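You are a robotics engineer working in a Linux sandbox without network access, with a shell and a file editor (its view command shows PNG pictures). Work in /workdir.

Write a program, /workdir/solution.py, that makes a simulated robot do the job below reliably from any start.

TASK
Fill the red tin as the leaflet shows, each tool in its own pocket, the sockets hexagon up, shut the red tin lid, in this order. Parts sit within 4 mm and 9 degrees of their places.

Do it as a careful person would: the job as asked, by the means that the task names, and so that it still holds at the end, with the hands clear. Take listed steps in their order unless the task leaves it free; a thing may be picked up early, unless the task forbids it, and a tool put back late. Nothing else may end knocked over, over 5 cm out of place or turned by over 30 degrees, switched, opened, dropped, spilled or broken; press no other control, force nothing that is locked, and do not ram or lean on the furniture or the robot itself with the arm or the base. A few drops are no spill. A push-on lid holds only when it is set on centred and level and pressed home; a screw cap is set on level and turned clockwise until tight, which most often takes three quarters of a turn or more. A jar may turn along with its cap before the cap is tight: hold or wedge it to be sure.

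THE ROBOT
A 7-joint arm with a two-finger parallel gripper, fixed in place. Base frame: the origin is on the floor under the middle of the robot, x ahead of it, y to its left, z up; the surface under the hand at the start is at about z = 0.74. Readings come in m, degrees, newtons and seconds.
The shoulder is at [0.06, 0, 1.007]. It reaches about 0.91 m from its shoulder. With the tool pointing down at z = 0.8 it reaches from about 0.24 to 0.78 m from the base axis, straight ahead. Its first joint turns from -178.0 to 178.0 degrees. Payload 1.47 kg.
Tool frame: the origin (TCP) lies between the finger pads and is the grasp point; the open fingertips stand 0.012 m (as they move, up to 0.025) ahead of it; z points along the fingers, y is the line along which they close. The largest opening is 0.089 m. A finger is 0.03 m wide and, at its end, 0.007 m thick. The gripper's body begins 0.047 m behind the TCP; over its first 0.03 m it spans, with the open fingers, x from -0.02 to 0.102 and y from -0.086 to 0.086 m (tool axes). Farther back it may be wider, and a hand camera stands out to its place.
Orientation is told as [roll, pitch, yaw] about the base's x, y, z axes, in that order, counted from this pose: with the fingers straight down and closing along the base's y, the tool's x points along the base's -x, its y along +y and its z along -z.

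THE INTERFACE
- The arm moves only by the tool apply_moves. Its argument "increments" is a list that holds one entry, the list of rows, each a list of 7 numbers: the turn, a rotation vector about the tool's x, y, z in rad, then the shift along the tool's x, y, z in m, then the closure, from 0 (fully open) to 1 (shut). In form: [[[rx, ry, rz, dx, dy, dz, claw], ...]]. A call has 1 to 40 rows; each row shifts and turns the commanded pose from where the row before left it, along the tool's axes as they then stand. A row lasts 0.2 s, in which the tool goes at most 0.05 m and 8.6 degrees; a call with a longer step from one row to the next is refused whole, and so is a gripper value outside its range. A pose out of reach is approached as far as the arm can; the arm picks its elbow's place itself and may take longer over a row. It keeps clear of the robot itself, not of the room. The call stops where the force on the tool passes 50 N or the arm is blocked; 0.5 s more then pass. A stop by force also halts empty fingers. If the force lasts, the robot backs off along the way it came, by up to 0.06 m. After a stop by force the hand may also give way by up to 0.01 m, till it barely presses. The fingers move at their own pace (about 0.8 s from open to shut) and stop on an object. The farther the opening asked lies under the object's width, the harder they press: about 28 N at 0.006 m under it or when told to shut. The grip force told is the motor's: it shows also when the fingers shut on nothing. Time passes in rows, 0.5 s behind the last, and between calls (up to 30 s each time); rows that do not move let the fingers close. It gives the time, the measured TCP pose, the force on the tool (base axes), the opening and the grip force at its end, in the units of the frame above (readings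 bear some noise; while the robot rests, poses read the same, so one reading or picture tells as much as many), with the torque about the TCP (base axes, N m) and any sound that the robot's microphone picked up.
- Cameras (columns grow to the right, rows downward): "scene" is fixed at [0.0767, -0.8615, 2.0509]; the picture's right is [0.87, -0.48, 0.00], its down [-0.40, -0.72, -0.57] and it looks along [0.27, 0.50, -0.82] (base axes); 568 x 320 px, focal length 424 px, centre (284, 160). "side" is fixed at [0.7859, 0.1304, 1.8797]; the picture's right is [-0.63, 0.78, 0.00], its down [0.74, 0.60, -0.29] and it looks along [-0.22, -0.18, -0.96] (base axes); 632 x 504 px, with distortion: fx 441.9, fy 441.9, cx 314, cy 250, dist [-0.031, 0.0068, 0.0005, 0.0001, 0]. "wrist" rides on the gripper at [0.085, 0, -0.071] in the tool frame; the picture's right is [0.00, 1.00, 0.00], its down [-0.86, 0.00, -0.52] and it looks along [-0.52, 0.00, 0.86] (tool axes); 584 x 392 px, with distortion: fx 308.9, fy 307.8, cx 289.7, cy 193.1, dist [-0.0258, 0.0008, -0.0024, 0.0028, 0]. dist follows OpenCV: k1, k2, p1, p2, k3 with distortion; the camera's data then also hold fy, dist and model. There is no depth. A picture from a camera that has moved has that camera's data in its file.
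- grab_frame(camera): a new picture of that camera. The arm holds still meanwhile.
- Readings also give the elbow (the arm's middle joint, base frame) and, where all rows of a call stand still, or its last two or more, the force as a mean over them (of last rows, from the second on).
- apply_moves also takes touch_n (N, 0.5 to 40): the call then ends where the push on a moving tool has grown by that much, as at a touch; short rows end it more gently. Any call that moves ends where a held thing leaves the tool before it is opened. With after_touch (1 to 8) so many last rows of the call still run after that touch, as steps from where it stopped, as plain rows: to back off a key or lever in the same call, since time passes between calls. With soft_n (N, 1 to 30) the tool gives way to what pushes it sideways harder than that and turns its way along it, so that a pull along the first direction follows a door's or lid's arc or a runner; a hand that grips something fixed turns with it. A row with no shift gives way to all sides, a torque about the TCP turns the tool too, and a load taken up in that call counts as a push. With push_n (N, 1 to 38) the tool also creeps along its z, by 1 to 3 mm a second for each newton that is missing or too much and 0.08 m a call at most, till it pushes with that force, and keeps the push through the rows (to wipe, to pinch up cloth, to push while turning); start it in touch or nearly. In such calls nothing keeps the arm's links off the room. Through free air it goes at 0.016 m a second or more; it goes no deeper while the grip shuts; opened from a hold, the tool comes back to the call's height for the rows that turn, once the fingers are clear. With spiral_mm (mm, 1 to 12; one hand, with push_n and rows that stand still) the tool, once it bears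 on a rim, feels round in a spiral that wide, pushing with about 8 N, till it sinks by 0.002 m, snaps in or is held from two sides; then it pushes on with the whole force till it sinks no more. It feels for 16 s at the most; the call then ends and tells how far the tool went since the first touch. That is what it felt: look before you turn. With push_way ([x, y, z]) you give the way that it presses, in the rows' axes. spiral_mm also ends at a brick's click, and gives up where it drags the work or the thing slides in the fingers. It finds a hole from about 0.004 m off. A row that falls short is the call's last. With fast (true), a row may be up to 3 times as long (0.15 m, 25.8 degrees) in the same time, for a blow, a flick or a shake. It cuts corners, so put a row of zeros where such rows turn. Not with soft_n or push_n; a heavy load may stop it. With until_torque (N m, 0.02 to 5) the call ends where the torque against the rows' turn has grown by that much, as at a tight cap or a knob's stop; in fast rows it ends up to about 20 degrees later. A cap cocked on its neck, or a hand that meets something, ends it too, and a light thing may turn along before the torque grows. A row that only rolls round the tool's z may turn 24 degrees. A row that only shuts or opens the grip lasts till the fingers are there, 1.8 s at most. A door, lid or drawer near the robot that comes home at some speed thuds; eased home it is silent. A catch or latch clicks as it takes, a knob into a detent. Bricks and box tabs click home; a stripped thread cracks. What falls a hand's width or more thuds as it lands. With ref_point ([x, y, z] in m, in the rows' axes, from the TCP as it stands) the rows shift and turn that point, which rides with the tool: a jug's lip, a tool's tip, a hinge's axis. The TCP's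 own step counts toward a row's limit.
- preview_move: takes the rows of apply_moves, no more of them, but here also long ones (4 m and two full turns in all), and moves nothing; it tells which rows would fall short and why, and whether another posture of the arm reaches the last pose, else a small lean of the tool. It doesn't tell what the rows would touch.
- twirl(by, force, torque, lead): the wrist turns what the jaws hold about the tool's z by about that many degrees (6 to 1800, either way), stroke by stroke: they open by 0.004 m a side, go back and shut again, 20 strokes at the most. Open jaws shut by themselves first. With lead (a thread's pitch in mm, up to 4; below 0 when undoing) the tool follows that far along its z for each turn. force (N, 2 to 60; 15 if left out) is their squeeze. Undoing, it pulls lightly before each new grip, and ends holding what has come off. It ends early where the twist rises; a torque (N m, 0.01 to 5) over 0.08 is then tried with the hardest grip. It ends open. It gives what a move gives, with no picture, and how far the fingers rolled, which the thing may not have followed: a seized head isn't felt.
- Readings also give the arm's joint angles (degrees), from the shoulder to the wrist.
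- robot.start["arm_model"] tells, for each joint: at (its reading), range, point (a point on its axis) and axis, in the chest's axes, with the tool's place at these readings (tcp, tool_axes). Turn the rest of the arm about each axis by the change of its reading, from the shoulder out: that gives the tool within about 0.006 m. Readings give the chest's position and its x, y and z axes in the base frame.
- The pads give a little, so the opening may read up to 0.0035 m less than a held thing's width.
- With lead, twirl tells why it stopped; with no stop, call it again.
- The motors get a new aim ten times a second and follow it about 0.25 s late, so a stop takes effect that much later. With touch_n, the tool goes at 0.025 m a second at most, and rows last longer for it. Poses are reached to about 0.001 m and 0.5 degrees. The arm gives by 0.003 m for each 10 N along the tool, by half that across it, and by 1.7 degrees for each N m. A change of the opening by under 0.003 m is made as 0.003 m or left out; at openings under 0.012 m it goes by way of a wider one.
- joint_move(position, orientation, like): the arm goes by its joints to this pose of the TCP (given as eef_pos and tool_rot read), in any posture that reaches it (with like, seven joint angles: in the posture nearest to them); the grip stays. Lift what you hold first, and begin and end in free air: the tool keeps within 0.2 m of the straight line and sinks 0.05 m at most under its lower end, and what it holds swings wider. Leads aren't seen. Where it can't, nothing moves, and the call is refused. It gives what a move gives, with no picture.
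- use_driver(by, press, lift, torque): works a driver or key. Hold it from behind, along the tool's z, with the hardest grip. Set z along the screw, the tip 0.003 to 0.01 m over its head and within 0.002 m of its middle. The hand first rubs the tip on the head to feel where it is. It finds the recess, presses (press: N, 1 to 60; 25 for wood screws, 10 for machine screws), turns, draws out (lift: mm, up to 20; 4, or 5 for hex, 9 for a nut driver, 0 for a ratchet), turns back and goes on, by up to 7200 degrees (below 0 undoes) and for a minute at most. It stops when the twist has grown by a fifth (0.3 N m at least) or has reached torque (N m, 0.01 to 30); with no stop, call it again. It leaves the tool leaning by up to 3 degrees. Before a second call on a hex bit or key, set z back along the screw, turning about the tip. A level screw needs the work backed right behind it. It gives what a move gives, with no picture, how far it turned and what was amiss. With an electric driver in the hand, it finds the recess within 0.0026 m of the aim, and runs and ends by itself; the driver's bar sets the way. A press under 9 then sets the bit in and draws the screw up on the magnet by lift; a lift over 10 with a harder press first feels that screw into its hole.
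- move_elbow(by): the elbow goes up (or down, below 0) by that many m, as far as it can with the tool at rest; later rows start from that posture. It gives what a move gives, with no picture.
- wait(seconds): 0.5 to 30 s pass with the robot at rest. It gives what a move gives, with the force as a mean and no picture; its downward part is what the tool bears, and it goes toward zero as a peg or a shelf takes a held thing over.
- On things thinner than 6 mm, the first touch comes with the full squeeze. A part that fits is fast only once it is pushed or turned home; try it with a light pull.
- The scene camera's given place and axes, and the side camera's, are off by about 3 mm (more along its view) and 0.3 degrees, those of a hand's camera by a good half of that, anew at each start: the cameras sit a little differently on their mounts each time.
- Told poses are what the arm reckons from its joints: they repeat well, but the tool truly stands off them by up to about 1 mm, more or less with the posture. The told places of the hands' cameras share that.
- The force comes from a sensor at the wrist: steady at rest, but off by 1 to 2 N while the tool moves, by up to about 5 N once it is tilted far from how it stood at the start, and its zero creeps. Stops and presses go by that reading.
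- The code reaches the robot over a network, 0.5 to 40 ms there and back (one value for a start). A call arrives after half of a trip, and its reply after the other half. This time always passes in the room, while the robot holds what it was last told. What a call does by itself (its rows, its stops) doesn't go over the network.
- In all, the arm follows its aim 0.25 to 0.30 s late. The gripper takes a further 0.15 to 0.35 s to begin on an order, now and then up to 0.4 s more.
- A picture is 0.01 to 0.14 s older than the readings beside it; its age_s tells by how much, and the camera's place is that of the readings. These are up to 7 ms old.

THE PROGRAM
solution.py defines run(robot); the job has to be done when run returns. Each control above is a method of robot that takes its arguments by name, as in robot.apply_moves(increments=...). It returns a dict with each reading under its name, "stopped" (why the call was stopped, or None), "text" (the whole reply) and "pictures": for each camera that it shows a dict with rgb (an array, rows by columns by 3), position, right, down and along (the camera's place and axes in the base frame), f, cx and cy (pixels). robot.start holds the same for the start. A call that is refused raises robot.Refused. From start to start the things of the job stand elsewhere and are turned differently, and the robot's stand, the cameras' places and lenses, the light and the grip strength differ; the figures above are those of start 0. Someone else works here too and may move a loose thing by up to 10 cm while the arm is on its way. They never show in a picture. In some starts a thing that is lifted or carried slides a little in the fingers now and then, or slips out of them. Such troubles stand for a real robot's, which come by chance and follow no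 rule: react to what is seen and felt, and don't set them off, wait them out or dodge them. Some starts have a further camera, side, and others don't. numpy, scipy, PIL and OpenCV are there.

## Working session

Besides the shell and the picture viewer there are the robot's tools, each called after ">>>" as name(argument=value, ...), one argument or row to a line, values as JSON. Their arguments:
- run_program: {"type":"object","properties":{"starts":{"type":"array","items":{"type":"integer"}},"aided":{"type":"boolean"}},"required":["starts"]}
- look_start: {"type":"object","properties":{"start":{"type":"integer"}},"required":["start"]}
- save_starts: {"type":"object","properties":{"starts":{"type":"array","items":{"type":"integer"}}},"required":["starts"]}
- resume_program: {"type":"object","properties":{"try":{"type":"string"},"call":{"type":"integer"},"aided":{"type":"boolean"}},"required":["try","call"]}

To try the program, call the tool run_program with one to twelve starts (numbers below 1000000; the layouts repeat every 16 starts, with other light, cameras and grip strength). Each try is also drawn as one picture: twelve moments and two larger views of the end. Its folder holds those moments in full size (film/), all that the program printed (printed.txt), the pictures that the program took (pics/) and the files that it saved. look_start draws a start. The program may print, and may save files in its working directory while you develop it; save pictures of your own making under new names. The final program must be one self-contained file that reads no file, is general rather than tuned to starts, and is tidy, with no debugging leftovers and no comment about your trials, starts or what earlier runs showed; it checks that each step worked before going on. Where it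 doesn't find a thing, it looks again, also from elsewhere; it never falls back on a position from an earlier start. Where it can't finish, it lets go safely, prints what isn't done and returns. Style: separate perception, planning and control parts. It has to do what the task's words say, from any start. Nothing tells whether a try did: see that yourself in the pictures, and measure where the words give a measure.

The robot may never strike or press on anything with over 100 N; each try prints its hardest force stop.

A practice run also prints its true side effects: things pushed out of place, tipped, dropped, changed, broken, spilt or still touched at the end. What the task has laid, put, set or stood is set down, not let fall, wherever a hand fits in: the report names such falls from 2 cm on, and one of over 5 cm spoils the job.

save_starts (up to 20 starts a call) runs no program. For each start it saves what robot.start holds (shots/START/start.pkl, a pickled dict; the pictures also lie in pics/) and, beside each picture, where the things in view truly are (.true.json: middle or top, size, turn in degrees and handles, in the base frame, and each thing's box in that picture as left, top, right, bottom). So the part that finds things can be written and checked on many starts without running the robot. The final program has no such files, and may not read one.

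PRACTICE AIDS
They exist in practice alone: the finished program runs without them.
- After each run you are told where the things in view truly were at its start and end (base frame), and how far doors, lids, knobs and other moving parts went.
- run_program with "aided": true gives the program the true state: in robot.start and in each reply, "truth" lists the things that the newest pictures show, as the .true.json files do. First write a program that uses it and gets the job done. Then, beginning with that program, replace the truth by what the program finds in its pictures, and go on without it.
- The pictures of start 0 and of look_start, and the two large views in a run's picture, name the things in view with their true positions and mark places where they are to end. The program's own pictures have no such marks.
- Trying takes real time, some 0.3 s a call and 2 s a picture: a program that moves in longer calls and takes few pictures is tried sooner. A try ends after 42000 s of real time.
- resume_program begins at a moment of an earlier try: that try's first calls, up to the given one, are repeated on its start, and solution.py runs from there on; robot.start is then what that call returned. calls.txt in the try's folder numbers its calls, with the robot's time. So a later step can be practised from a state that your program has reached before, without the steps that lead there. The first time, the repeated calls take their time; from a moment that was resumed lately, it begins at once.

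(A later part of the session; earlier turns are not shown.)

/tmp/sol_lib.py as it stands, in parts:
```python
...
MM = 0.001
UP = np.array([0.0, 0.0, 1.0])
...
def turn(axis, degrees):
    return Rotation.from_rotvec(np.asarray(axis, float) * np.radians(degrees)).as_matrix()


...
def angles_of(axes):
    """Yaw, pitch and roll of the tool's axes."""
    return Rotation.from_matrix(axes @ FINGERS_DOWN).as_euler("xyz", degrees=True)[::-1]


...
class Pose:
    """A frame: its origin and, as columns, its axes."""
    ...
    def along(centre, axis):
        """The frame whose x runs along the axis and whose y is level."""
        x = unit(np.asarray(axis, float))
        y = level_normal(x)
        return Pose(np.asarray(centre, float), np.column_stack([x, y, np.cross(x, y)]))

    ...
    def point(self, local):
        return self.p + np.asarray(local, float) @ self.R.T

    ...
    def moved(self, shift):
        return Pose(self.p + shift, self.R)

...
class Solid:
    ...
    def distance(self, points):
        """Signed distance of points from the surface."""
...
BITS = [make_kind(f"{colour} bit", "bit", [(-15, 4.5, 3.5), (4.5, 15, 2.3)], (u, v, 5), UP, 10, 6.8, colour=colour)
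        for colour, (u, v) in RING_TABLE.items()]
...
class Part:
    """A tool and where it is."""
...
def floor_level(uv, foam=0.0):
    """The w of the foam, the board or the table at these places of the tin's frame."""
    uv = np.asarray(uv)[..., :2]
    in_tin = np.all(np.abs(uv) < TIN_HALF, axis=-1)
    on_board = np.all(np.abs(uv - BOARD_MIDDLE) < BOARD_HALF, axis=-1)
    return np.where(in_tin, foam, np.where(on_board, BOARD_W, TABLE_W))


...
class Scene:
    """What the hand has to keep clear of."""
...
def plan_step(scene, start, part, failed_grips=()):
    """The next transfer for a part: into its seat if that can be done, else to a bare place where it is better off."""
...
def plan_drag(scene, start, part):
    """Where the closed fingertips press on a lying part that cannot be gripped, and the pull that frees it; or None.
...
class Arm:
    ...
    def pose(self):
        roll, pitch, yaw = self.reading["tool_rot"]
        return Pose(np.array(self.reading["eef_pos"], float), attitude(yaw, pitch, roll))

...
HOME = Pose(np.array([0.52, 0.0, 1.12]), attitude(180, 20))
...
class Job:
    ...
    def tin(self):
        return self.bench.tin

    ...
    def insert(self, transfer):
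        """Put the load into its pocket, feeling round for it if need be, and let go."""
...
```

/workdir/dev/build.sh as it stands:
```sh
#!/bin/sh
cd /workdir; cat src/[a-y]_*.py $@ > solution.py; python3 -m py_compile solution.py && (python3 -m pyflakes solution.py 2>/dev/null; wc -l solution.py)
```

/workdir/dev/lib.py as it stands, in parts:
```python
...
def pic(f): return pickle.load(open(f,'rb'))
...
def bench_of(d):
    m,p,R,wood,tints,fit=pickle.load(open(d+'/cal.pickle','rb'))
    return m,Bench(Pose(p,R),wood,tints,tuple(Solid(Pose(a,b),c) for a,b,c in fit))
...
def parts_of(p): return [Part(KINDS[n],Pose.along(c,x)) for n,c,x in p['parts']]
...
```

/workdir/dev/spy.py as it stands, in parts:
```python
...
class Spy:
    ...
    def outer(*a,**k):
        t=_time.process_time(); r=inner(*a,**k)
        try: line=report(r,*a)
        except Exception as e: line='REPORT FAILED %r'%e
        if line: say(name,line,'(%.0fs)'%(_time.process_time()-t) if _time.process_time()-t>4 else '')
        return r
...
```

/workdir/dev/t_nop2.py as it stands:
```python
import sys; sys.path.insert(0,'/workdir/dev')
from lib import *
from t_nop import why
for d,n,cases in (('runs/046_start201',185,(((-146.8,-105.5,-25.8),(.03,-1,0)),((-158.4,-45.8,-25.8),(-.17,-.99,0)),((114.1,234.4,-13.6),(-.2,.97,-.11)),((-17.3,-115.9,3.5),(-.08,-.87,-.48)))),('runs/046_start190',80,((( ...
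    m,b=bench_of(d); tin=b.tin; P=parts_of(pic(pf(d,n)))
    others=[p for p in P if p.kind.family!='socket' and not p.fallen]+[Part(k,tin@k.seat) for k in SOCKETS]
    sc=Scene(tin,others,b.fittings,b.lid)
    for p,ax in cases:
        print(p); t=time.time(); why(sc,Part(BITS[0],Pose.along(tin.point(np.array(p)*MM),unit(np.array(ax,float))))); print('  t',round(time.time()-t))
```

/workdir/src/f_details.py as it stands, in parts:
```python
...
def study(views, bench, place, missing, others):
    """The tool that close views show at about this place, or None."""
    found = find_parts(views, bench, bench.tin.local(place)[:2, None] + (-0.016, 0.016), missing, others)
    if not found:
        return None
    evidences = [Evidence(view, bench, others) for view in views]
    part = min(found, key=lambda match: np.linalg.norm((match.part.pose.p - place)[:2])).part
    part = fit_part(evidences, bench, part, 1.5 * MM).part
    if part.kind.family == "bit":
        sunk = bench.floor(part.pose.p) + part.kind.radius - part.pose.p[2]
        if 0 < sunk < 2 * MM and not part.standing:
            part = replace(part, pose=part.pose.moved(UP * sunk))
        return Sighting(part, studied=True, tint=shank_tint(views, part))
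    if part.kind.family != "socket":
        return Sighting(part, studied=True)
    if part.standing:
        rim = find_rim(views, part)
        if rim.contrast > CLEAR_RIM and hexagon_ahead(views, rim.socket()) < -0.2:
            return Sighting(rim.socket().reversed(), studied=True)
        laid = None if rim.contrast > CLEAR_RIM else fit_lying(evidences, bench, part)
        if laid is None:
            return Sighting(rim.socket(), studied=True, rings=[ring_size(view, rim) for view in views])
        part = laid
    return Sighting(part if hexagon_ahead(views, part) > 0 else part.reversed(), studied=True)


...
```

```bash
cd /workdir && cat src/e_parts.py; grep -h "## study" runs/*/log.txt | grep "bit \[" | grep "| true" | grep -v "ax \[0.0, 0.0, 1.0\]" | python3 -c "
import sys,re,collections
c=collections.Counter()
for l in sys.stdin:
    if ' bit e' not in l: continue
    z=float(re.search(r'ax \[.*?, .*?, (.*?)\]',l)[1]); t=int(re.search(r'tilt (\d+)',l)[1]); c[(round(abs(z),1),t)]+=1
print(sorted(c.items()))"
```

```text
# ======================================================================================
# Perception: finding and measuring the tools
# ======================================================================================

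EVEN_ODDS = 0.42        # evidence above this speaks for a tool, below it against
STAND_INS = [SOCKETS[0], SOCKETS[1], SOCKETS[3], SOCKETS[7], BITS[0]]


@cache
def skin(kind, standing):
    """Patches of a tool's surface in its own frame: place, normal, area, evidence layer, and whether it mirrors."""
    patches = []

    def add_disc(centre, frame, radius, layer, mirror):
        for share, count in ((0.28, 5), (0.66, 10), (0.89, 14)):
            for way in circle(count) @ frame.T:
                patches.append([*(centre + share * radius * way), *frame[:, 2], np.pi * radius ** 2 / 29, layer, mirror])

    for index, (start, end, radius) in enumerate(kind.body):
        painted = kind.family == "bit" and index == 0
        start += kind.sink if painted and standing else 0
        count = int(np.ceil((end - start) / (4 * MM if kind.half_length > 0.05 else 2.5 * MM)))
        for along, (y, z, _) in product(start + (np.arange(count) + 0.5) / count * (end - start), circle(20)):
            area = (end - start) / count * 2 * np.pi * radius / 20
            patches.append([along, radius * y, radius * z, 0, y, z, area, BRIGHT, not painted])
    if kind.head:
        place, radius, half = kind.head
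        add_disc(np.array([place, 0, half]), np.eye(3), radius - 1.5 * MM, ANY, False)
    elif standing:
        add_disc(np.array([kind.half_length, 0, 0]), turn((0, 1, 0), 90), kind.body[-1, 2], ANY, False)
    patches = np.array(patches, float)
    return patches[:, :3], patches[:, 3:6], patches[:, 6] / MM ** 2, patches[:, 7].astype(int), patches[:, 8] > 0


def telling_patches(part, eye):
    """The patches that stand out when seen from a point: their places, apparent areas in mm2, and layers.

    Chrome stands out only where it mirrors the open; elsewhere it takes on the look of the ground.
    """
    places, normals, areas, layers, mirror = skin(part.kind, abs(part.pose.x[2]) > 0.6)
    sight = unit(part.pose.local(eye) - places)
    facing = dot(sight, normals)
    upward = (2 * facing[:, None] * normals - sight) @ (part.sky @ part.pose.R)
    areas = areas * np.maximum(facing, 0) * np.where(mirror, np.clip(0.5 + 1.5 * upward, 0, 1), 1)
    telling = areas >= 0.03 * areas.max()
    return places[telling], areas[telling], layers[telling]


def support(evidences, part, changes):
    """For small changes of a part's pose (shift, yaw, pitch): the area that stands out, and the area in sight."""
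    turns = Rotation.from_rotvec(np.outer(changes[:, 3], UP) + np.outer(changes[:, 4], part.pose.y)).as_matrix()
    middle, (outstanding, in_sight) = changed(part, changes.mean(axis=0)), np.zeros((2, len(changes)))
    for evidence in evidences:
        places, areas, layers = telling_patches(middle, evidence.view.camera.p)
        points = part.pose.p + changes[:, None, :3] + (places @ part.pose.R.T) @ turns.transpose(0, 2, 1)
        found = evidence.view.at(evidence.maps, points)
        outstanding += np.where(layers == ANY, found[..., ANY], found[..., BRIGHT]) @ areas
        in_sight += found[..., KNOWN] @ areas
    return outstanding, in_sight


def unrest(part, changes, bench):
    """For small changes of a lying part's pose: a penalty for reaching into the ground, and a slight one for height."""
    along = np.concatenate([np.linspace(start, end, 5) for start, end, _ in part.kind.body])
    axes = part.pose.x + np.cross(np.outer(changes[:, 3], UP) + np.outer(changes[:, 4], part.pose.y), part.pose.x)
    places = part.pose.p + changes[:, None, :3] + along[:, None] * axes[:, None]
    sunk = (bench.floor(places, foam=TROUGH_W) + np.repeat(part.kind.body[:, 2], 5) - places[..., 2]).max(axis=1) / MM
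    return 0.03 * np.maximum(sunk - 0.3, 0) ** 2 + 0.002 * changes[:, 2] / MM


def changed(part, change):
    rotation = Rotation.from_rotvec(change[3] * UP + change[4] * part.pose.y).as_matrix()
    return replace(part, pose=Pose.along(part.pose.p + change[:3], rotation @ part.pose.x))


@dataclass(frozen=True, eq=False)
class Match:
    """How well the pictures bear out a part."""
    part: Part
    score: float        # mm2 that speak for it less those against, over all views
    quality: float      # the share of it that stands out
    views: float        # how many whole views of it that amounts to

    @staticmethod
    def of(evidences, part):
        (outstanding,), (in_sight,) = support(evidences, part, np.zeros((1, 5)))
        whole = telling_patches(part, part.pose.p + UP)[1].sum()
        return Match(part, outstanding - EVEN_ODDS * in_sight, outstanding / max(in_sight, 1), in_sight / max(whole, 1))


def climb(rate, spread, rounds=10):
    """The change that a function of many changes rates highest, by a narrowing random search around none."""
    chance, best = np.random.default_rng(0), np.zeros(len(spread))
    for _ in range(rounds):
        steps = chance.normal(size=(8 * np.count_nonzero(spread), len(spread))) * spread
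        steps = np.vstack([steps, -steps])
        good = steps[np.argsort(-rate(best + steps))[:len(steps) // 5]]
        best, spread = best + good.mean(axis=0), 0.4 * spread + 0.6 * np.sqrt(np.mean(good ** 2, axis=0))
    return best


def fit_part(evidences, bench, part, spread, rounds=10):
    """The pose near the given one that the evidence bears out best; a part that stands or lies in the groove only slides."""
    evidences = [evidence for evidence in evidences if evidence.sees(part.pose.p)]
    lever = max(part.kind.half_length, 0.02)

    def rate(changes):
        outstanding, in_sight = support(evidences, part, changes)
        return outstanding - EVEN_ODDS * in_sight - (0 if part.standing else in_sight.mean() * unrest(part, changes, bench))

    freedom = np.array([1, 1, 0, 0, 0] if part.standing else [1, 1, 0.7, 1.3 / lever, 0.7 / lever])
    if in_groove(bench.tin, part.pose.p):
        freedom = np.r_[np.abs(bench.tin.y), 0, 0]
    return Match.of(evidences, changed(part, climb(rate, spread * freedom, rounds)))


def footprint(part, step):
    """What stands out of a part seen from above, as a grid of areas around its middle."""
    places, areas, _ = telling_patches(part, part.pose.p + UP)
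    reach = int(part.kind.half_length / step) + 3
    cells = np.round((places @ part.pose.R.T)[:, :2] / step).astype(int) + reach
    grid = np.zeros((2 * reach + 1,) * 2, np.float32)
    np.add.at(grid, tuple(cells.T), areas)
    return cv2.GaussianBlur(grid, (0, 0), 0.7)


def proposals(evidences, bench, window, kinds):
    """Rough poses of these kinds, standing or lying, wherever a window of the ground looks like them."""
    tin, step, margin = bench.tin, 2 * MM, max(kind.half_length for kind in kinds)
    ground = plane_grid(tin, *(window + (-margin, margin)), step)
    places = tin.local(ground)[..., :2]
    ground = ground + floor_level(places)[..., None] * UP
    under_lid = np.all(np.abs(places - (TIN_HALF[0] + 0.045, 0)) < (0.05, TIN_HALF[1]), axis=-1) & (bench.lid == LID_OPEN)
    inside = np.all((places >= window[:, 0]) & (places <= window[:, 1]), axis=-1) & ~under_lid

    @cache
    def odds(height):
        layers = mean_evidence(evidences, ground + height * UP)
        return ((layers[..., ANY] + layers[..., BRIGHT]) / 2 - 0.3) * np.minimum(layers[..., KNOWN], 1)

    for kind, standing in product(kinds, (True, False)):
        if standing and not kind.upright:
            continue
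        axes = [UP] if standing else circle(16 if kind.upright else 60)
        height = (30 * MM if kind.family == "socket" else 17 * MM) if standing else (7 * MM if kind.family == "bit" else 17 * MM)
        best, choice = np.zeros(inside.shape), np.zeros(inside.shape, int)
        for index, axis in enumerate(axes):
            shape = footprint(Part(kind, Pose.along(np.zeros(3), axis)), step)
            score = cv2.filter2D(odds(height), -1, shape, borderType=cv2.BORDER_CONSTANT) * inside
            best, choice = np.maximum(best, score), np.where(score > best, index, choice)
        peaks = np.argwhere((best == ndimage.maximum_filter(best, 11)) & (best > 0.5))
        for row, column in sorted(peaks, key=lambda at: -best[tuple(at)])[:20 if kind.upright else 6]:
            axis, foot = tin.R @ axes[choice[row, column]], ground[row, column]
            if standing:
                yield from bench.stands(kind, foot)
            else:
                centre = foot + UP * (kind.radius if kind.upright else 10 * MM)
                yield from (Part(kind, Pose.along(centre, way * axis)) for way in ((1,) if kind.family == "socket" else (1, -1)))


def groove_proposals(evidences, tin, window, kinds):
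    """Rough poses of sockets that rest against both sides of the open lid's groove, within a window of the ground."""
    lid = lid_frame(tin, LID_OPEN)
    places = np.arange(max(window[1, 0], -TIN_HALF[1]), min(window[1, 1], TIN_HALF[1]), 2 * MM)
    for kind, axis in product((kind for kind in kinds if kind.family == "socket"), -np.eye(3)):
        centre = lid.point(GROOVE - np.where(axis, kind.half_length, kind.radius) * (1, 0, 1))
        if len(places) and window[0, 0] < tin.local(centre)[0] < window[0, 1]:
            part, slides = Part(kind, Pose.along(centre, lid.R @ axis), tuple(-lid.z)), np.outer(places, np.r_[tin.y, 0, 0])
            outstanding, in_sight = support(evidences, part, slides)
            yield changed(part, slides[np.argmax(outstanding - EVEN_ODDS * in_sight)])


def intersect(a, b):
    """Whether two parts would pass through each other."""
    radius = a.kind.body[:, 2].min()
    axis = a.pose.point(np.outer(np.linspace(-1, 1, 15) * (a.kind.half_length - radius), (1, 0, 0)))
    return min(solid.distance(axis).min() for solid in part_solids(b)) < radius - 3 * MM


def find_parts(views, bench, window, missing, others):
    """The loose tools in a window of the ground. Sockets and bits come as stand-ins of their family."""
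    def merit(match):
        part = match.part
        in_rack = part.kind.family == "bit" and part.standing and any(rack.distance(part.pose.p) < 0.01 for rack in bench.racks)
        return match.score * (2.5 if in_rack or (part.kind.family == "socket" and in_groove(bench.tin, part.pose.p)) else 1)

    families = {kind.family for kind in missing}
    kinds = [kind for kind in STAND_INS if kind.family in families]
    kinds += [kind for kind in missing if not kind.upright and all(other.kind is not kind for other in others)]
    evidences, found = [Evidence(view, bench, others) for view in views], []
    for group in ([k for k in kinds if k.half_length > 0.05], [k for k in kinds if k.half_length <= 0.05]):
        rough = list(proposals(evidences, bench, window, group)) if group else []
        if bench.lid == LID_OPEN:
            rough += groove_proposals(evidences, bench.tin, window, group)
        for match in sorted((fit_part(evidences, bench, part, 3.5 * MM) for part in rough), key=merit, reverse=True):
            part = match.part
            if any(intersect(part, other) or (other.kind is part.kind and not part.kind.upright)
                   for other in [earlier.part for earlier in found] + list(others)):
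                continue
            match = Match.of(evidences, part)
            if match.quality > 0.48 and match.views > 0.6 and match.score > 8:
                found.append(match)
                for evidence in evidences:
                    evidence.discount([part])
    return found

[((0.0, 0), 2), ((0.0, 81), 1), ((0.0, 90), 171), ((0.1, 0), 1), ((0.1, 75), 1), ((0.1, 77), 1), ((0.1, 80), 1), ((0.1, 81), 1), ((0.1, 90), 16), ((0.1, 98), 1), ((0.2, 69), 1), ((0.2, 70), 1), ((0.2, 71), 1), ((0.2, 72), 1), ((0.2, 74), 1), ((0.2, 90), 2), ((0.2, 99), 1), ((0.2, 100), 1), ((0.2, 105), 1), ((0.3, 71), 3), ((0.3, 72), 1), ((0.3, 73), 2), ((0.3, 74), 6), ((0.3, 90), 2), ((0.4, 67), 1), ((0.4, 69), 2), ((0.4, 90), 1), ((0.5, 90), 2), ((0.9, 0), 1)]
```

```bash
cd /workdir && cat src/d_evidence.py
```

```text
# ======================================================================================
# Perception: what in a picture is a tool
# ======================================================================================

BRIGHT, ANY, WOODEN, KNOWN = range(4)
WORK_AREA = np.array([(-0.31, 0.23), (-0.55, 0.55)])      # u and v limits of the search for loose things
FOAM_SCATTER = (0.45, 0.25, 0.15)                         # how far the tone of bare foam varies


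@dataclass(frozen=True, eq=False)
class Bench:
    """The setting: the tin, the tone of the wood, the tones of the foam and its rings, the fittings, and the lid's angle."""
    tin: Pose
    wood: np.ndarray = None
    tints: dict = None
    fittings: tuple = ()
    lid: float = LID_OPEN

    @property
    def racks(self):
        return list(filter(is_rack, self.fittings))

    def floor(self, points, foam=0.0, rack=RACK_HEIGHT):
        """The height of whatever carries a thing at these points."""
        level = self.tin.p[2] + floor_level(self.tin.local(points), foam)
        for solid in self.racks:
            level = level + rack * np.all(np.abs(solid.frame.local(points))[..., :2] < solid.half[:2] - 2 * MM, axis=-1)
        return level

    def stands(self, kind, where):
        """A socket or bit standing there on each level within reach of its foot; a bit in the rack stands in its hole."""
        foot = where + np.vstack([np.zeros(3), 9 * MM * circle(8)])
        rack = RACK_HEIGHT - RACK_HOLE * (kind.family == "bit")
        levels = np.unique([self.floor(foot, foam, rack) for foam in (0.0, -kind.sink)])
        return [Part(kind, Pose.along(np.r_[where[:2], level + kind.half_length], UP)) for level in levels]


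def ground_points(view, tin, w):
    """Where each pixel's ray meets a level of the tin's frame, as u and v."""
    rays = view.rays
    reach = (tin.p[2] + w - view.camera.p[2]) / np.minimum(rays[..., 2:], -1e-3)
    return tin.local(view.camera.p + rays * reach)[..., :2]


def surfaces(view, tin, lid_angle=LID_OPEN):
    """Masks of the pixels that would show the table, the board, the foam and the lid's groove if nothing lay there."""
    clear, lid, inner = view.free > 0.5, lid_frame(tin, lid_angle), TIN_HALF[1] - 5 * MM
    mouth = Solid.between(lid, (-GROOVE_WIDTH, -inner, 0), (-5 * MM, inner, 0.1 * MM))
    groove = clear & view.shows(mouth) & (lid.local(view.camera.p)[2] < 0) & (lid_angle == LID_OPEN)
    for solid in (lid_solid(tin, lid_angle), leaflet_solid(tin, LEAFLET_FROM_V)):
        clear &= ~view.shows(solid.grown(4 * MM))
    beside_tin = clear & ~view.shows(tin_solid(tin).grown(2 * MM))
    table = np.all(np.abs(ground_points(view, tin, TABLE_W) - WORK_AREA.mean(1)) < np.ptp(WORK_AREA, axis=1) / 2 + 0.015, -1)
    board = np.all(np.abs(ground_points(view, tin, BOARD_W) - BOARD_MIDDLE) < BOARD_HALF - 2.5 * MM, axis=-1)
    foam = np.all([np.abs(ground_points(view, tin, w)) < TIN_HALF - 5 * MM for w in (0, RIM_W)], axis=(0, -1))
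    return table & beside_tin & ~view.shows(board_solid(tin).grown(2 * MM)), board & beside_tin, foam & clear, groove


def wood_tone(views, tin):
    """The usual tone of the wood in this light."""
    return np.median(np.concatenate([view.tone[::3, ::3][surfaces(view, tin)[0][::3, ::3]] for view in views]), axis=0)


def foam_tints(views, tin):
    """The tones of the coloured rings, and of the holes in them, in this light."""
    def tint(points):
        seen = [view.at(view.tone, points)[view.at(view.free, points) > 0.5] for view in views]
        return np.median(np.concatenate(seen), axis=0)

    tints = {colour: tint(tin.point(mark + 6 * MM * circle(16))) for colour, mark in zip(RING_TABLE, RING_MARKS)}
    return {**tints, "hole": tint(tin.point(RING_MARKS))}


def backdrop(tone, bare, size):
    """The tone of the bare ground, carried on smoothly under whatever covers it."""
    small = cv2.resize(tone, None, fx=0.25, fy=0.25, interpolation=cv2.INTER_AREA)
    bare = cv2.resize(bare.astype(np.float32), None, fx=0.25, fy=0.25, interpolation=cv2.INTER_AREA) > 0.9
    guess = np.median(small[bare] if bare.any() else small.reshape(-1, 3), axis=0)
    for spread, tolerance in ((4 * size, 3), (2 * size, 3), (size, 2), (size / 2, 2)):
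        unlike = np.linalg.norm((small - guess) / (0.25, 0.08, 0.06), axis=-1) / tolerance
        weight = (bare / (1 + unlike ** 4)).astype(np.float32)
        total = cv2.GaussianBlur(small * weight[..., None], (0, 0), spread / 4)
        guess = (total + 0.03 * guess) / (cv2.GaussianBlur(weight, (0, 0), spread / 4)[..., None] + 0.03)
    return cv2.resize(guess.astype(np.float32), tone.shape[1::-1])


def soft(x):
    """0 well below one, 1 well above it."""
    x = np.maximum(x, 0) ** 4
    return x / (1 + x)


def disc(radius):
    return cv2.getStructuringElement(cv2.MORPH_ELLIPSE, (2 * int(radius) + 1,) * 2)


class Evidence:
    """Per pixel of a view: does it stand out brightly, stand out at all, show a wooden fitting, and does it count?"""

    def __init__(self, view, bench, known=()):
        self.view, tin = view, bench.tin
        tone, per_metre = view.tone, view.focal[0] / (view.camera.p[2] - tin.p[2] - BOARD_W)
        slope = np.hypot(*np.gradient(cv2.GaussianBlur(tone[..., 0], (0, 0), 0.8)))
        warmer, greener = np.moveaxis(tone - bench.wood, -1, 0)[1:]
        like_wood = 1 - soft(np.hypot(warmer / np.where(warmer < 0, 0.18, 0.34), greener / 0.13))
        self.maps = np.zeros(tone.shape[:2] + (4,), np.float32)
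        table, board, foam, groove = surfaces(view, tin, bench.lid)
        for mask, scales in ((table, (0.3, 0.2, 0.13)), (board, (0.2, 0.11, 0.1)),
                             (foam, FOAM_SCATTER), (groove, (0.9, 0.6, 0.3))):
            if mask.sum() < 400:
                continue
            busy = (slope > 2.5 * np.median(slope[mask]) + 0.015) & ndimage.binary_erosion(mask, iterations=2)
            busy = cv2.morphologyEx(busy.astype(np.uint8), cv2.MORPH_CLOSE, disc(0.006 * per_metre))
            wooden = like_wood * (mask is board)
            bare = mask & (busy == 0) & (wooden < 0.5)
            ground = backdrop(tone, bare, 0.01 * per_metre)
            dark = soft((ground[..., 0] - tone[..., 0]) / 0.55) * (mask is not groove)
            off, to_lit = (tone - ground) / scales, (np.median(tone[bare if bare.any() else mask], axis=0) - ground) / scales
            off -= to_lit * np.clip(dot(off, to_lit) / (dot(to_lit, to_lit) + 1e-6), 0, 1)[..., None]     # a shadow's edge
            off[..., 0] = np.maximum(off[..., 0], 0)
            bright = soft(np.linalg.norm(off, axis=-1)).astype(np.float32) * cv2.dilate(busy, disc(2))
            bright = cv2.morphologyEx(bright * (1 - wooden) * mask, cv2.MORPH_CLOSE, disc(0.0015 * per_metre))
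            filled = cv2.morphologyEx(np.maximum(bright, dark * (1 - wooden) * mask), cv2.MORPH_CLOSE, disc(0.004 * per_metre))
            layers = [bright, filled * (1 - wooden), wooden, np.ones_like(dark)]
            self.maps[mask] = np.dstack(layers)[mask]
        for rack in bench.racks:
            self.mark_rack(rack, tone, per_metre)
        self.maps = cv2.GaussianBlur(self.maps, (0, 0), 1.3)
        self.maps *= np.clip((-unit(view.rays)[..., 2:] - 0.55) / 0.25, 0, 1).astype(np.float32)      # flat sights tell little
        self.erase([tin.point(mark + 10 * MM * circle(8)) for mark in MARKS])
        self.discount(known)

    def mark_rack(self, rack, tone, per_metre):
        """On the rack's plain top any change of tone stands out, but for its black, empty holes."""
        wooden = cv2.morphologyEx((self.maps[..., WOODEN] > 0.5).astype(np.uint8), cv2.MORPH_CLOSE, disc(0.008 * per_metre))
        top = self.view.shows(Solid(rack.frame.moved(UP * rack.half[2]), np.r_[rack.half[:2] - 2 * MM, 0.1 * MM]))
        top &= cv2.erode(wooden, disc(0.0015 * per_metre + 1)) > 0
        if top.sum() > 200:
            off = tone - backdrop(tone, top, 0.02 * per_metre)
            unlike = soft(np.linalg.norm(off / (0.22, 0.14, 0.09), axis=-1))
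            hole = soft(-off[..., 0] / 0.85) * (1 - soft(np.hypot(off[..., 1] / 0.75, off[..., 2] / 0.2)))
            self.maps[top, :WOODEN] = (unlike * (1 - hole))[top, None]

    def erase(self, bodies):
        """Let the pixels that show these convex bodies count for nothing."""
        kept = np.ones(self.maps.shape[:2], np.float32)
        for corners in bodies:
            if self.view.camera.local(corners)[:, 2].min() > 0.02:
                self.view.cover(kept, corners)
        self.maps *= kept[..., None]

    def discount(self, parts):
        """Keep only what these parts leave unexplained."""
        self.erase([solid.grown(1.5 * MM).corners() for part in parts for solid in part_solids(part)])

    def sees(self, point):
        x, y = self.view.project(point)
        height, width = self.maps.shape[:2]
        return -40 < x < width + 40 and -40 < y < height + 40


def mean_evidence(evidences, points):
    """The layers at points in space, averaged over the views that show them; the last layer counts those views."""
    total = sum(evidence.view.at(evidence.maps, points) for evidence in evidences)
    total[..., :KNOWN] /= np.maximum(total[..., KNOWN:], 1)
    return total


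def find_fittings(evidences, tin):
    """Boxes around the wooden rack, rests and stops on the board."""
    step, low = 1 * MM, BOARD_MIDDLE - BOARD_HALF
    grid = plane_grid(tin, *np.column_stack([low, BOARD_MIDDLE + BOARD_HALF]), step, BOARD_W + 10 * MM)
    wooden = (mean_evidence(evidences, grid)[..., WOODEN] > 0.6).astype(np.uint8)
    wooden = cv2.morphologyEx(cv2.morphologyEx(wooden, cv2.MORPH_OPEN, disc(1)), cv2.MORPH_CLOSE, disc(3))
    fittings = []
    for outline in cv2.findContours(wooden, cv2.RETR_EXTERNAL, cv2.CHAIN_APPROX_NONE)[0]:
        middle, size, angle = cv2.minAreaRect(np.ascontiguousarray(outline[..., ::-1]))
        if cv2.contourArea(outline) > 20:
            height = RACK_HEIGHT if max(size) * step > RACK_LENGTH else REST_HEIGHT
            frame = tin @ Pose(np.r_[low + np.array(middle) * step, BOARD_W + height / 2], turn(UP, angle))
            fittings.append(Solid(frame, np.r_[(np.array(size) + 1) * step, height] / 2))
    return tuple(fittings)
```

```bash
cd /workdir && grep -H "## study" runs/*/log.txt | grep "bit \[" | grep "| true" | grep -v "ax \[0.0, 0.0, 1.0\]" | python3 -c "
import sys,re,collections; sys.path.insert(0,'dev')
from lib import *
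for l in sys.stdin:
    if ' bit e' not in l: continue
    z=float(re.search(r'ax \[.*?, .*?, (.*?)\]',l)[1]); t=int(re.search(r'tilt (\d+)',l)[1]); p=np.array(re.search(r'bit \[(.*?)\]',l)[1].split(),float)
    if abs(z)>.045 or t!=90: print(l[5:17],p,'h %.1f'%(p[2]-floor_level(p*MM)/MM-3.5),'z',z,'true %.2f'%np.cos(np.radians(t)))
" | sed 's/  */ /g' | paste - - | column -t -s$'\t'
```

```text
bash: column: command not found
```

```bash
cd /workdir && grep -H "## study" runs/*/log.txt | grep "bit \[" | grep "| true" | grep -v "ax \[0.0, 0.0, 1.0\]" | python3 -c "
import sys,re,collections; sys.path.insert(0,'dev')
from lib import *
for l in sys.stdin:
    if ' bit e' not in l: continue
    z=float(re.search(r'ax \[.*?, .*?, (.*?)\]',l)[1]); t=int(re.search(r'tilt (\d+)',l)[1]); p=np.array(re.search(r'bit \[(.*?)\]',l)[1].split(),float)
    if abs(z)>.045 or t!=90: print(l[5:8],*p[:2].round().astype(int),'h %.1f'%(p[2]-floor_level(p*MM)/MM-3.5),'z',z,'true %.2f'%np.cos(np.radians(t)))
" | paste - - - 
```

```text
015 147 166 h -0.3 z -0.0 true 1.00	015 144 182 h 13.9 z 0.14 true 1.00	015 144 182 h 12.0 z 0.0 true 1.00
019 166 177 h 0.3 z 0.05 true 0.00	021 -7 -31 h 4.2 z -0.94 true 1.00	021 115 219 h 5.4 z 0.38 true 0.39
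021 114 220 h 4.9 z 0.36 true 0.36	021 115 221 h 4.8 z 0.36 true 0.36	022 -54 118 h -8.3 z -0.19 true -0.16
022 -52 115 h -8.1 z -0.23 true -0.17	022 -55 74 h -8.0 z 0.17 true 0.31	022 -53 74 h -8.3 z 0.16 true 0.33
022 14 120 h -8.6 z 0.06 true 0.00	022 14 120 h -7.9 z 0.05 true 0.00	022 14 120 h -8.2 z 0.05 true 0.00
022 14 120 h -8.0 z 0.06 true 0.00	022 14 120 h -8.1 z 0.05 true 0.00	022 14 120 h -8.0 z 0.05 true 0.00
022 14 120 h -8.2 z 0.06 true 0.00	022 14 120 h -8.3 z 0.05 true 0.00	022 14 120 h -7.9 z 0.07 true 0.00
022 -20 76 h -7.5 z 0.21 true 0.34	022 -18 74 h -8.2 z 0.16 true 0.28	022 -17 72 h -8.8 z 0.12 true 0.22
022 -16 66 h -9.7 z 0.05 true 0.16	022 -16 66 h -9.9 z 0.05 true 0.17	022 -15 65 h -10.3 z 0.02 true 0.16
022 14 120 h -8.2 z 0.07 true 0.00	022 -16 72 h -8.7 z 0.13 true 0.26	022 -17 76 h -6.9 z 0.25 true 0.36
023 18 47 h -8.5 z 0.26 true 0.00	023 17 47 h -9.2 z 0.23 true 0.00	023 -20 23 h -6.1 z -0.14 true 0.00
023 -18 40 h -10.6 z -0.2 true -0.26	023 -20 115 h -6.3 z 0.07 true 0.00	023 -15 74 h -7.7 z 0.33 true 0.33
023 -14 74 h -7.9 z 0.31 true 0.31	023 -15 74 h -8.1 z 0.29 true 0.28	023 -15 74 h -7.8 z 0.31 true 0.28
023 -15 74 h -7.8 z 0.32 true 0.28	023 -15 74 h -8.2 z 0.29 true 0.29	023 -14 74 h -8.1 z 0.29 true 0.29
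023 -15 74 h -8.2 z 0.28 true 0.28	023 -15 74 h -8.3 z 0.28 true 0.28	023 -14 74 h -8.0 z 0.3 true 0.28
023 -51 115 h -6.5 z -0.07 true -0.14	023 -50 73 h -7.7 z 0.31 true 0.33	023 -50 73 h -7.5 z 0.33 true 0.33
039 30 -74 h -0.6 z 0.18 true 0.00	044 22 -112 h -0.6 z -0.12 true 0.00	044 -29 -129 h 0.2 z 0.08 true 0.00
046 13 -112 h 0.0 z -0.38 true 0.00	046 114 234 h 0.2 z -0.11 true 0.00	046 -17 -116 h 0.0 z -0.48 true 0.00
046 -16 -110 h 0.0 z 0.3 true 0.00	046 -16 -110 h 0.6 z 0.48 true 0.00	
```

```bash
cd /workdir && python3 - <<'E'
f='src/f_details.py'; s=open(f).read()
old="""        if 0 < sunk < 2 * MM and not part.standing:
            part = replace(part, pose=part.pose.moved(UP * sunk))
"""
new="""        if -1 * MM < sunk < 2 * MM and not part.standing:       # at that height it lies flat on the ground
            part = replace(part, pose=Pose.along(part.pose.p + UP * sunk, part.pose.x * (1, 1, 0)))
"""
assert old in s; open(f,'w').write(s.replace(old,new))
E
cat > dev/t_drags.py <<'E'
import glob,re,sys,numpy as np,collections
R=collections.defaultdict(list)
for f in sorted(glob.glob('runs/0[2-9]*/log.txt')):
    if f<'runs/'+sys.argv[1]: continue
    cur=None
    for l in open(f):
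        if l.startswith('## plan_drag DRAG'):
            a=re.findall(r'\[(.*?)\]',l); v=lambda s:np.array(s.replace(',',' ').split(),float)
            cur=dict(k='bit' if ' bit [' in l else 'sock' if 'socket [' in l else 'long',p=v(a[0]),ax=v(a[1]),tool=v(a[-2]),pull=v(a[-1]))
        elif cur and l.startswith('## study'):
            y=np.radians(cur['tool'][0]); seam=np.array([np.cos(y),np.sin(y),0]); L=np.linalg.norm(cur['pull'])
            ang=lambda a,b:int(round(np.degrees(np.arccos(min(abs(a@b),1)))/30)*30)
            got='gone' if 'NOTHING' in l else round(float((v(re.findall(r'\[(.*?)\]',l)[0])-cur['p'])@cur['pull']/L**2),1)
            R[cur['k'],'lean',int(np.abs(cur['tool'][1:]).max()),'seam/axis',ang(seam,cur['ax']),'pull/axis',ang(cur['pull']/L,cur['ax']),'foam' if abs(cur['p'][0])<80 and abs(cur['p'][1])<146 else 'hard'].append(got); cur=None
for k in sorted(R): print(*k,R[k])
E
python3 dev/t_drags.py 020
```

```text
bit lean 0 seam/axis 0 pull/axis 30 hard ['gone', 'gone']
bit lean 0 seam/axis 0 pull/axis 60 hard ['gone', 'gone', 'gone', 'gone', 'gone', 'gone', 'gone', 'gone', 'gone']
bit lean 0 seam/axis 30 pull/axis 0 foam [1.0, 1.1, 0.6, 0.9, 1.0, 0.9, 1.1, 0.9, 1.1, 0.8]
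bit lean 0 seam/axis 30 pull/axis 30 hard ['gone', -0.0, 1.0]
bit lean 0 seam/axis 60 pull/axis 0 foam [0.9, 0.4]
bit lean 0 seam/axis 60 pull/axis 0 hard [0.0, -0.0, 0.0, 0.0, -0.0, 0.0]
bit lean 0 seam/axis 60 pull/axis 30 foam [0.4]
bit lean 0 seam/axis 60 pull/axis 30 hard [1.1, -0.0, -0.0, -0.0, 0.0, 'gone']
bit lean 0 seam/axis 60 pull/axis 90 foam ['gone', 'gone', 'gone', 'gone']
bit lean 0 seam/axis 90 pull/axis 0 foam [0.7, -0.0]
bit lean 0 seam/axis 90 pull/axis 0 hard [-0.0, -0.0, -0.0, -0.0, -0.1, -0.0, 'gone']
bit lean 25 seam/axis 0 pull/axis 0 foam [0.8, 'gone', 'gone', 'gone', 'gone', 'gone', 'gone', 'gone', 'gone', 'gone', 'gone', 'gone']
bit lean 25 seam/axis 30 pull/axis 30 foam [0.0, 0.0, 0.0, -0.0, -0.0, 0.0, 0.0, 0.0, -0.0]
bit lean 35 seam/axis 0 pull/axis 0 foam ['gone', 0.7, 0.0, -0.0, 0.0, 0.0, -0.0, 0.0, 0.0, 0.0, 0.0, -0.0, 0.0, 0.0, 0.7, 0.0, 0.0, -0.0, 0.0, -0.0, 0.0, 0.0, 0.1, -0.0, 0.0, 0.1, 0.7, 0.1, 0.1, 0.4, 0.6, 0.1, 0.0, 0.0, 0.0, 0.0, 0.0, 0.0, -0.0, 0.0, 0.0, -0.0, 0.8, 'gone', 0.0, 0.0, -0.0, 0.0, 0.0, 0.0, -0.0, 0.0, 0.0, -0.0, -0.0, 0.0, 0.6, 0.0, 0.0, 0.0, 0.0, 0.1, 0.1, 0.3, 0.5, 0.8, 1.0, 0.2, 0.6, 0.7]
bit lean 35 seam/axis 0 pull/axis 0 hard [1.0]
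long lean 20 seam/axis 30 pull/axis 0 hard [0.6]
sock lean 0 seam/axis 0 pull/axis 0 hard [0.4, 0.4, 0.9, 0.5, 0.5, 0.5, 0.4, 0.5, 0.5, 0.5]
sock lean 0 seam/axis 30 pull/axis 0 hard [0.1, 0.3, -0.7, -0.1, 0.2, 0.3, 0.3]
sock lean 0 seam/axis 60 pull/axis 0 hard [0.2, 0.1, 0.2]
sock lean 0 seam/axis 90 pull/axis 60 hard [0.1]
sock lean 20 seam/axis 30 pull/axis 0 hard [0.7]
```

```bash
cd /workdir && cat > dev/t_nop3.py <<'E'
import sys; sys.path.insert(0,'/workdir/dev')
from lib import *
rng=np.random.default_rng(int(sys.argv[1])); t0=time.time(); n=bad=0
while time.time()-t0<500:
    d='runs/045_start%d'%rng.choice([198,199,200,201,202,203,204,206]); m,b=bench_of(d); tin=b.tin
    f=rng.choice(glob.glob(d+'/*bit_insert.pkl')); P=parts_of(pic(f)); sc=Scene(tin,P,b.fittings,b.lid)
    uv=np.array([rng.uniform(60,200),rng.uniform(150,380)])*MM; ax=turn(UP,rng.uniform(0,360))[:,0]
    part=Part(BITS[0],Pose.along(tin.point(np.r_[uv,floor_level(uv)+3.5*MM]),ax))
    pts=part.pose.point(np.outer(np.linspace(-15,15,7)*MM,(1,0,0)))
    if min(s.distance(pts).min() for s in sc.things+sc.floors)<3.4*MM: continue
    n+=1
    if plan_step(sc,HOME,part) is None:
        bad+=1; dr=plan_drag(sc,HOME,part); print(d[-3:],(uv*1e3).round(),ax[:2],'NODRAG' if dr is None else (angles_of(dr[0].R).round().tolist(),(dr[1]*1e3).round().tolist()),flush=True)
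print(n,bad)
E
python3 dev/t_nop3.py 1 > /tmp/a1 & python3 dev/t_nop3.py 2 > /tmp/a2; wait; cat /tmp/a1 /tmp/a2
```

```text
206 [116. 197.] [-0.08  1.  ] ([90.0, 0.0, 0.0], [-2.0, 25.0, 0.0])
200 [111. 175.] [0.29 0.96] ([90.0, 0.0, 0.0], [-7.0, 49.0, 0.0])
201 [167. 156.] [-0.94  0.33] ([-165.0, 20.0, 45.0], [24.0, 44.0, 0.0])
202 [193. 186.] [-1.   -0.06] NODRAG
198 [166. 165.] [0.5  0.86] ([-165.0, 20.0, 45.0], [25.0, 43.0, 0.0])
201 [190. 150.] [0.52 0.85] ([165.0, 55.0, 45.0], [11.0, 99.0, 0.0])
202 [169. 155.] [0.51 0.86] ([-150.0, 0.0, 45.0], [10.0, 100.0, 0.0])
201 [121. 151.] [0.23 0.97] NODRAG
202 [166. 168.] [0.65 0.76] ([-165.0, 20.0, 45.0], [13.0, 48.0, 0.0])
203 [186. 154.] [-0.33  0.95] NODRAG
202 [194. 203.] [-0.91 -0.41] ([-135.0, 0.0, 20.0], [-14.0, -6.0, 0.0])
201 [171. 162.] [-0.74  0.68] ([75.0, 35.0, -20.0], [2.0, 50.0, 0.0])
198 [186. 158.] [-0.39  0.92] ([-150.0, 0.0, 45.0], [2.0, 50.0, 0.0])
202 [168. 177.] [-0.93 -0.38] ([-135.0, 0.0, 20.0], [14.0, 6.0, 0.0])
201 [ 96. 161.] [-0.82 -0.57] ([-75.0, 0.0, 0.0], [5.0, 50.0, 0.0])
200 [124. 152.] [-0.99 -0.12] NODRAG
199 [152. 162.] [-0.87 -0.49] ([-150.0, 20.0, 45.0], [43.0, 25.0, 0.0])
199 [173. 169.] [-0.67  0.74] ([75.0, 35.0, -20.0], [7.0, 50.0, 0.0])
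206 [156. 152.] [ 0.99 -0.11] NODRAG
200 [188. 160.] [ 0.71 -0.7 ] ([60.0, 20.0, -20.0], [4.0, 50.0, 0.0])
204 [173. 175.] [-1.    0.02] ([60.0, 20.0, -20.0], [13.0, -7.0, 0.0])
198 [180. 182.] [-0.63 -0.77] ([-135.0, 0.0, 20.0], [16.0, 19.0, 0.0])
199 [143. 151.] [ 0.56 -0.83] ([165.0, 35.0, 45.0], [-86.0, 51.0, 0.0])
203 [134. 151.] [0.68 0.73] NODRAG
206 [189. 155.] [-0.97  0.25] ([-135.0, 0.0, 45.0], [-12.0, 10.0, 0.0])
203 [176. 191.] [0.76 0.64] ([-150.0, -0.0, 20.0], [-0.0, 50.0, 0.0])
202 [162. 153.] [-0.6 -0.8] ([180.0, 35.0, 45.0], [20.0, 98.0, 0.0])
204 [171. 169.] [ 0.96 -0.29] ([-135.0, 0.0, 20.0], [22.0, 45.0, 0.0])
371 28
198 [177. 173.] [-0.95  0.31] ([-120.0, -20.0, 20.0], [12.0, 22.0, 0.0])
203 [195. 164.] [0.25 0.97] ([-165.0, 20.0, 45.0], [-18.0, 98.0, 0.0])
206 [168. 165.] [0.4  0.92] ([60.0, 35.0, -20.0], [20.0, 46.0, 0.0])
198 [194. 189.] [0.57 0.82] ([-135.0, 0.0, 20.0], [3.0, 15.0, 0.0])
203 [ 81. 160.] [-0.72 -0.7 ] ([90.0, 0.0, 0.0], [18.0, 17.0, 0.0])
200 [163. 164.] [-0.24  0.97] ([60.0, 35.0, -20.0], [9.0, 49.0, 0.0])
201 [169. 162.] [-0.96 -0.27] ([-135.0, 0.0, 45.0], [19.0, 16.0, 0.0])
199 [148. 153.] [0.34 0.94] NODRAG
203 [ 96. 155.] [-0.45 -0.89] ([-75.0, 0.0, 0.0], [1.0, 25.0, 0.0])
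204 [150. 156.] [0.86 0.51] ([165.0, 20.0, 45.0], [-94.0, 33.0, 0.0])
198 [171. 159.] [1.  0.1] ([180.0, 35.0, 45.0], [8.0, 100.0, 0.0])
203 [167. 182.] [ 0.94 -0.34] NODRAG
199 [185. 175.] [-0.85 -0.53] ([-120.0, 0.0, 20.0], [8.0, 13.0, 0.0])
204 [102. 153.] [0.83 0.56] NODRAG
202 [ 93. 168.] [-0.81 -0.58] ([75.0, 0.0, 0.0], [1.0, 15.0, 0.0])
201 [122. 157.] [ 0.87 -0.49] ([165.0, -0.0, 45.0], [-44.0, 25.0, 0.0])
203 [198. 378.] [-0.14  0.99] ([-90.0, 0.0, 20.0], [-85.0, 53.0, 0.0])
204 [181. 156.] [ 0.89 -0.45] ([75.0, 35.0, -20.0], [15.0, 48.0, 0.0])
202 [198. 372.] [-0.87  0.49] ([-90.0, 0.0, 20.0], [-87.0, 49.0, 0.0])
198 [129. 151.] [-0.32  0.95] NODRAG
202 [195. 155.] [-0.2  -0.98] ([180.0, 35.0, 45.0], [-24.0, 97.0, 0.0])
202 [156. 162.] [0.23 0.97] NODRAG
202 [174. 169.] [0.9  0.44] NODRAG
198 [174. 156.] [-0.34  0.94] ([-150.0, 0.0, 45.0], [4.0, 50.0, 0.0])
206 [198. 151.] [ 0.67 -0.74] NODRAG
206 [187. 156.] [0.75 0.66] ([-0.0, -20.0, -45.0], [-1.0, 50.0, 0.0])
204 [165. 159.] [-0.76 -0.65] ([75.0, 35.0, -20.0], [21.0, 45.0, 0.0])
199 [ 61. 165.] [-0.77  0.64] ([60.0, 0.0, 0.0], [-19.0, 16.0, 0.0])
201 [169. 191.] [1.   0.07] ([-135.0, 0.0, 20.0], [13.0, 7.0, 0.0])
202 [160. 155.] [0.68 0.74] NODRAG
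198 [126. 155.] [-0.66  0.75] NODRAG
203 [191. 158.] [-0.64 -0.77] ([-165.0, 20.0, 45.0], [-9.0, 49.0, 0.0])
198 [182. 177.] [0.9  0.43] ([-135.0, 0.0, 20.0], [16.0, 19.0, 0.0])
203 [159. 191.] [0.37 0.93] ([-150.0, -0.0, 20.0], [9.0, 23.0, 0.0])
204 [157. 179.] [0.16 0.99] ([-150.0, 0.0, 20.0], [8.0, 49.0, 0.0])
203 [170. 159.] [ 0.71 -0.7 ] ([180.0, 35.0, 45.0], [8.0, 100.0, 0.0])
199 [171. 375.] [0.95 0.3 ] ([-15.0, 0.0, 0.0], [-15.0, 2.0, 0.0])
378 37
```

```bash
cd /workdir && sed -i 's/(-.2,.97,-.11)/(-.2,.97,0)/; s/114.1,234.4,-13.6/114.1,234.4,-13.8/' dev/t_nop2.py && python3 dev/t_nop2.py | grep plan; dev/build.sh && python3 dev/lint.py; rm -rf src_047; cp -r src src_047; grep -n -i -E "open\(|pickle|print\(|start [0-9]|trial|debug" solution.py; awk 'length>140' solution.py | wc -l
```

```text
  plan [91.72  0.    0.  ]
  plan [-99.74   0.     0.  ]
  plan [-168.35    0.      0.  ]
  plan [-95.25  22.78  -0.  ]
  plan [-140.27    0.      0.  ]
2154 solution.py
unused ['_', 'run']
undefined set()
longest line 138
808:def footprint(part, step):
839:            shape = footprint(Part(kind, Pose.along(np.zeros(3), axis)), step)
2148:        print(f"Stopped: {trouble}")
2152:        print("Not in the tin: " + ", ".join(kind.name for kind in job.missing))
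2154:        print("The lid is not shut.")
0
```

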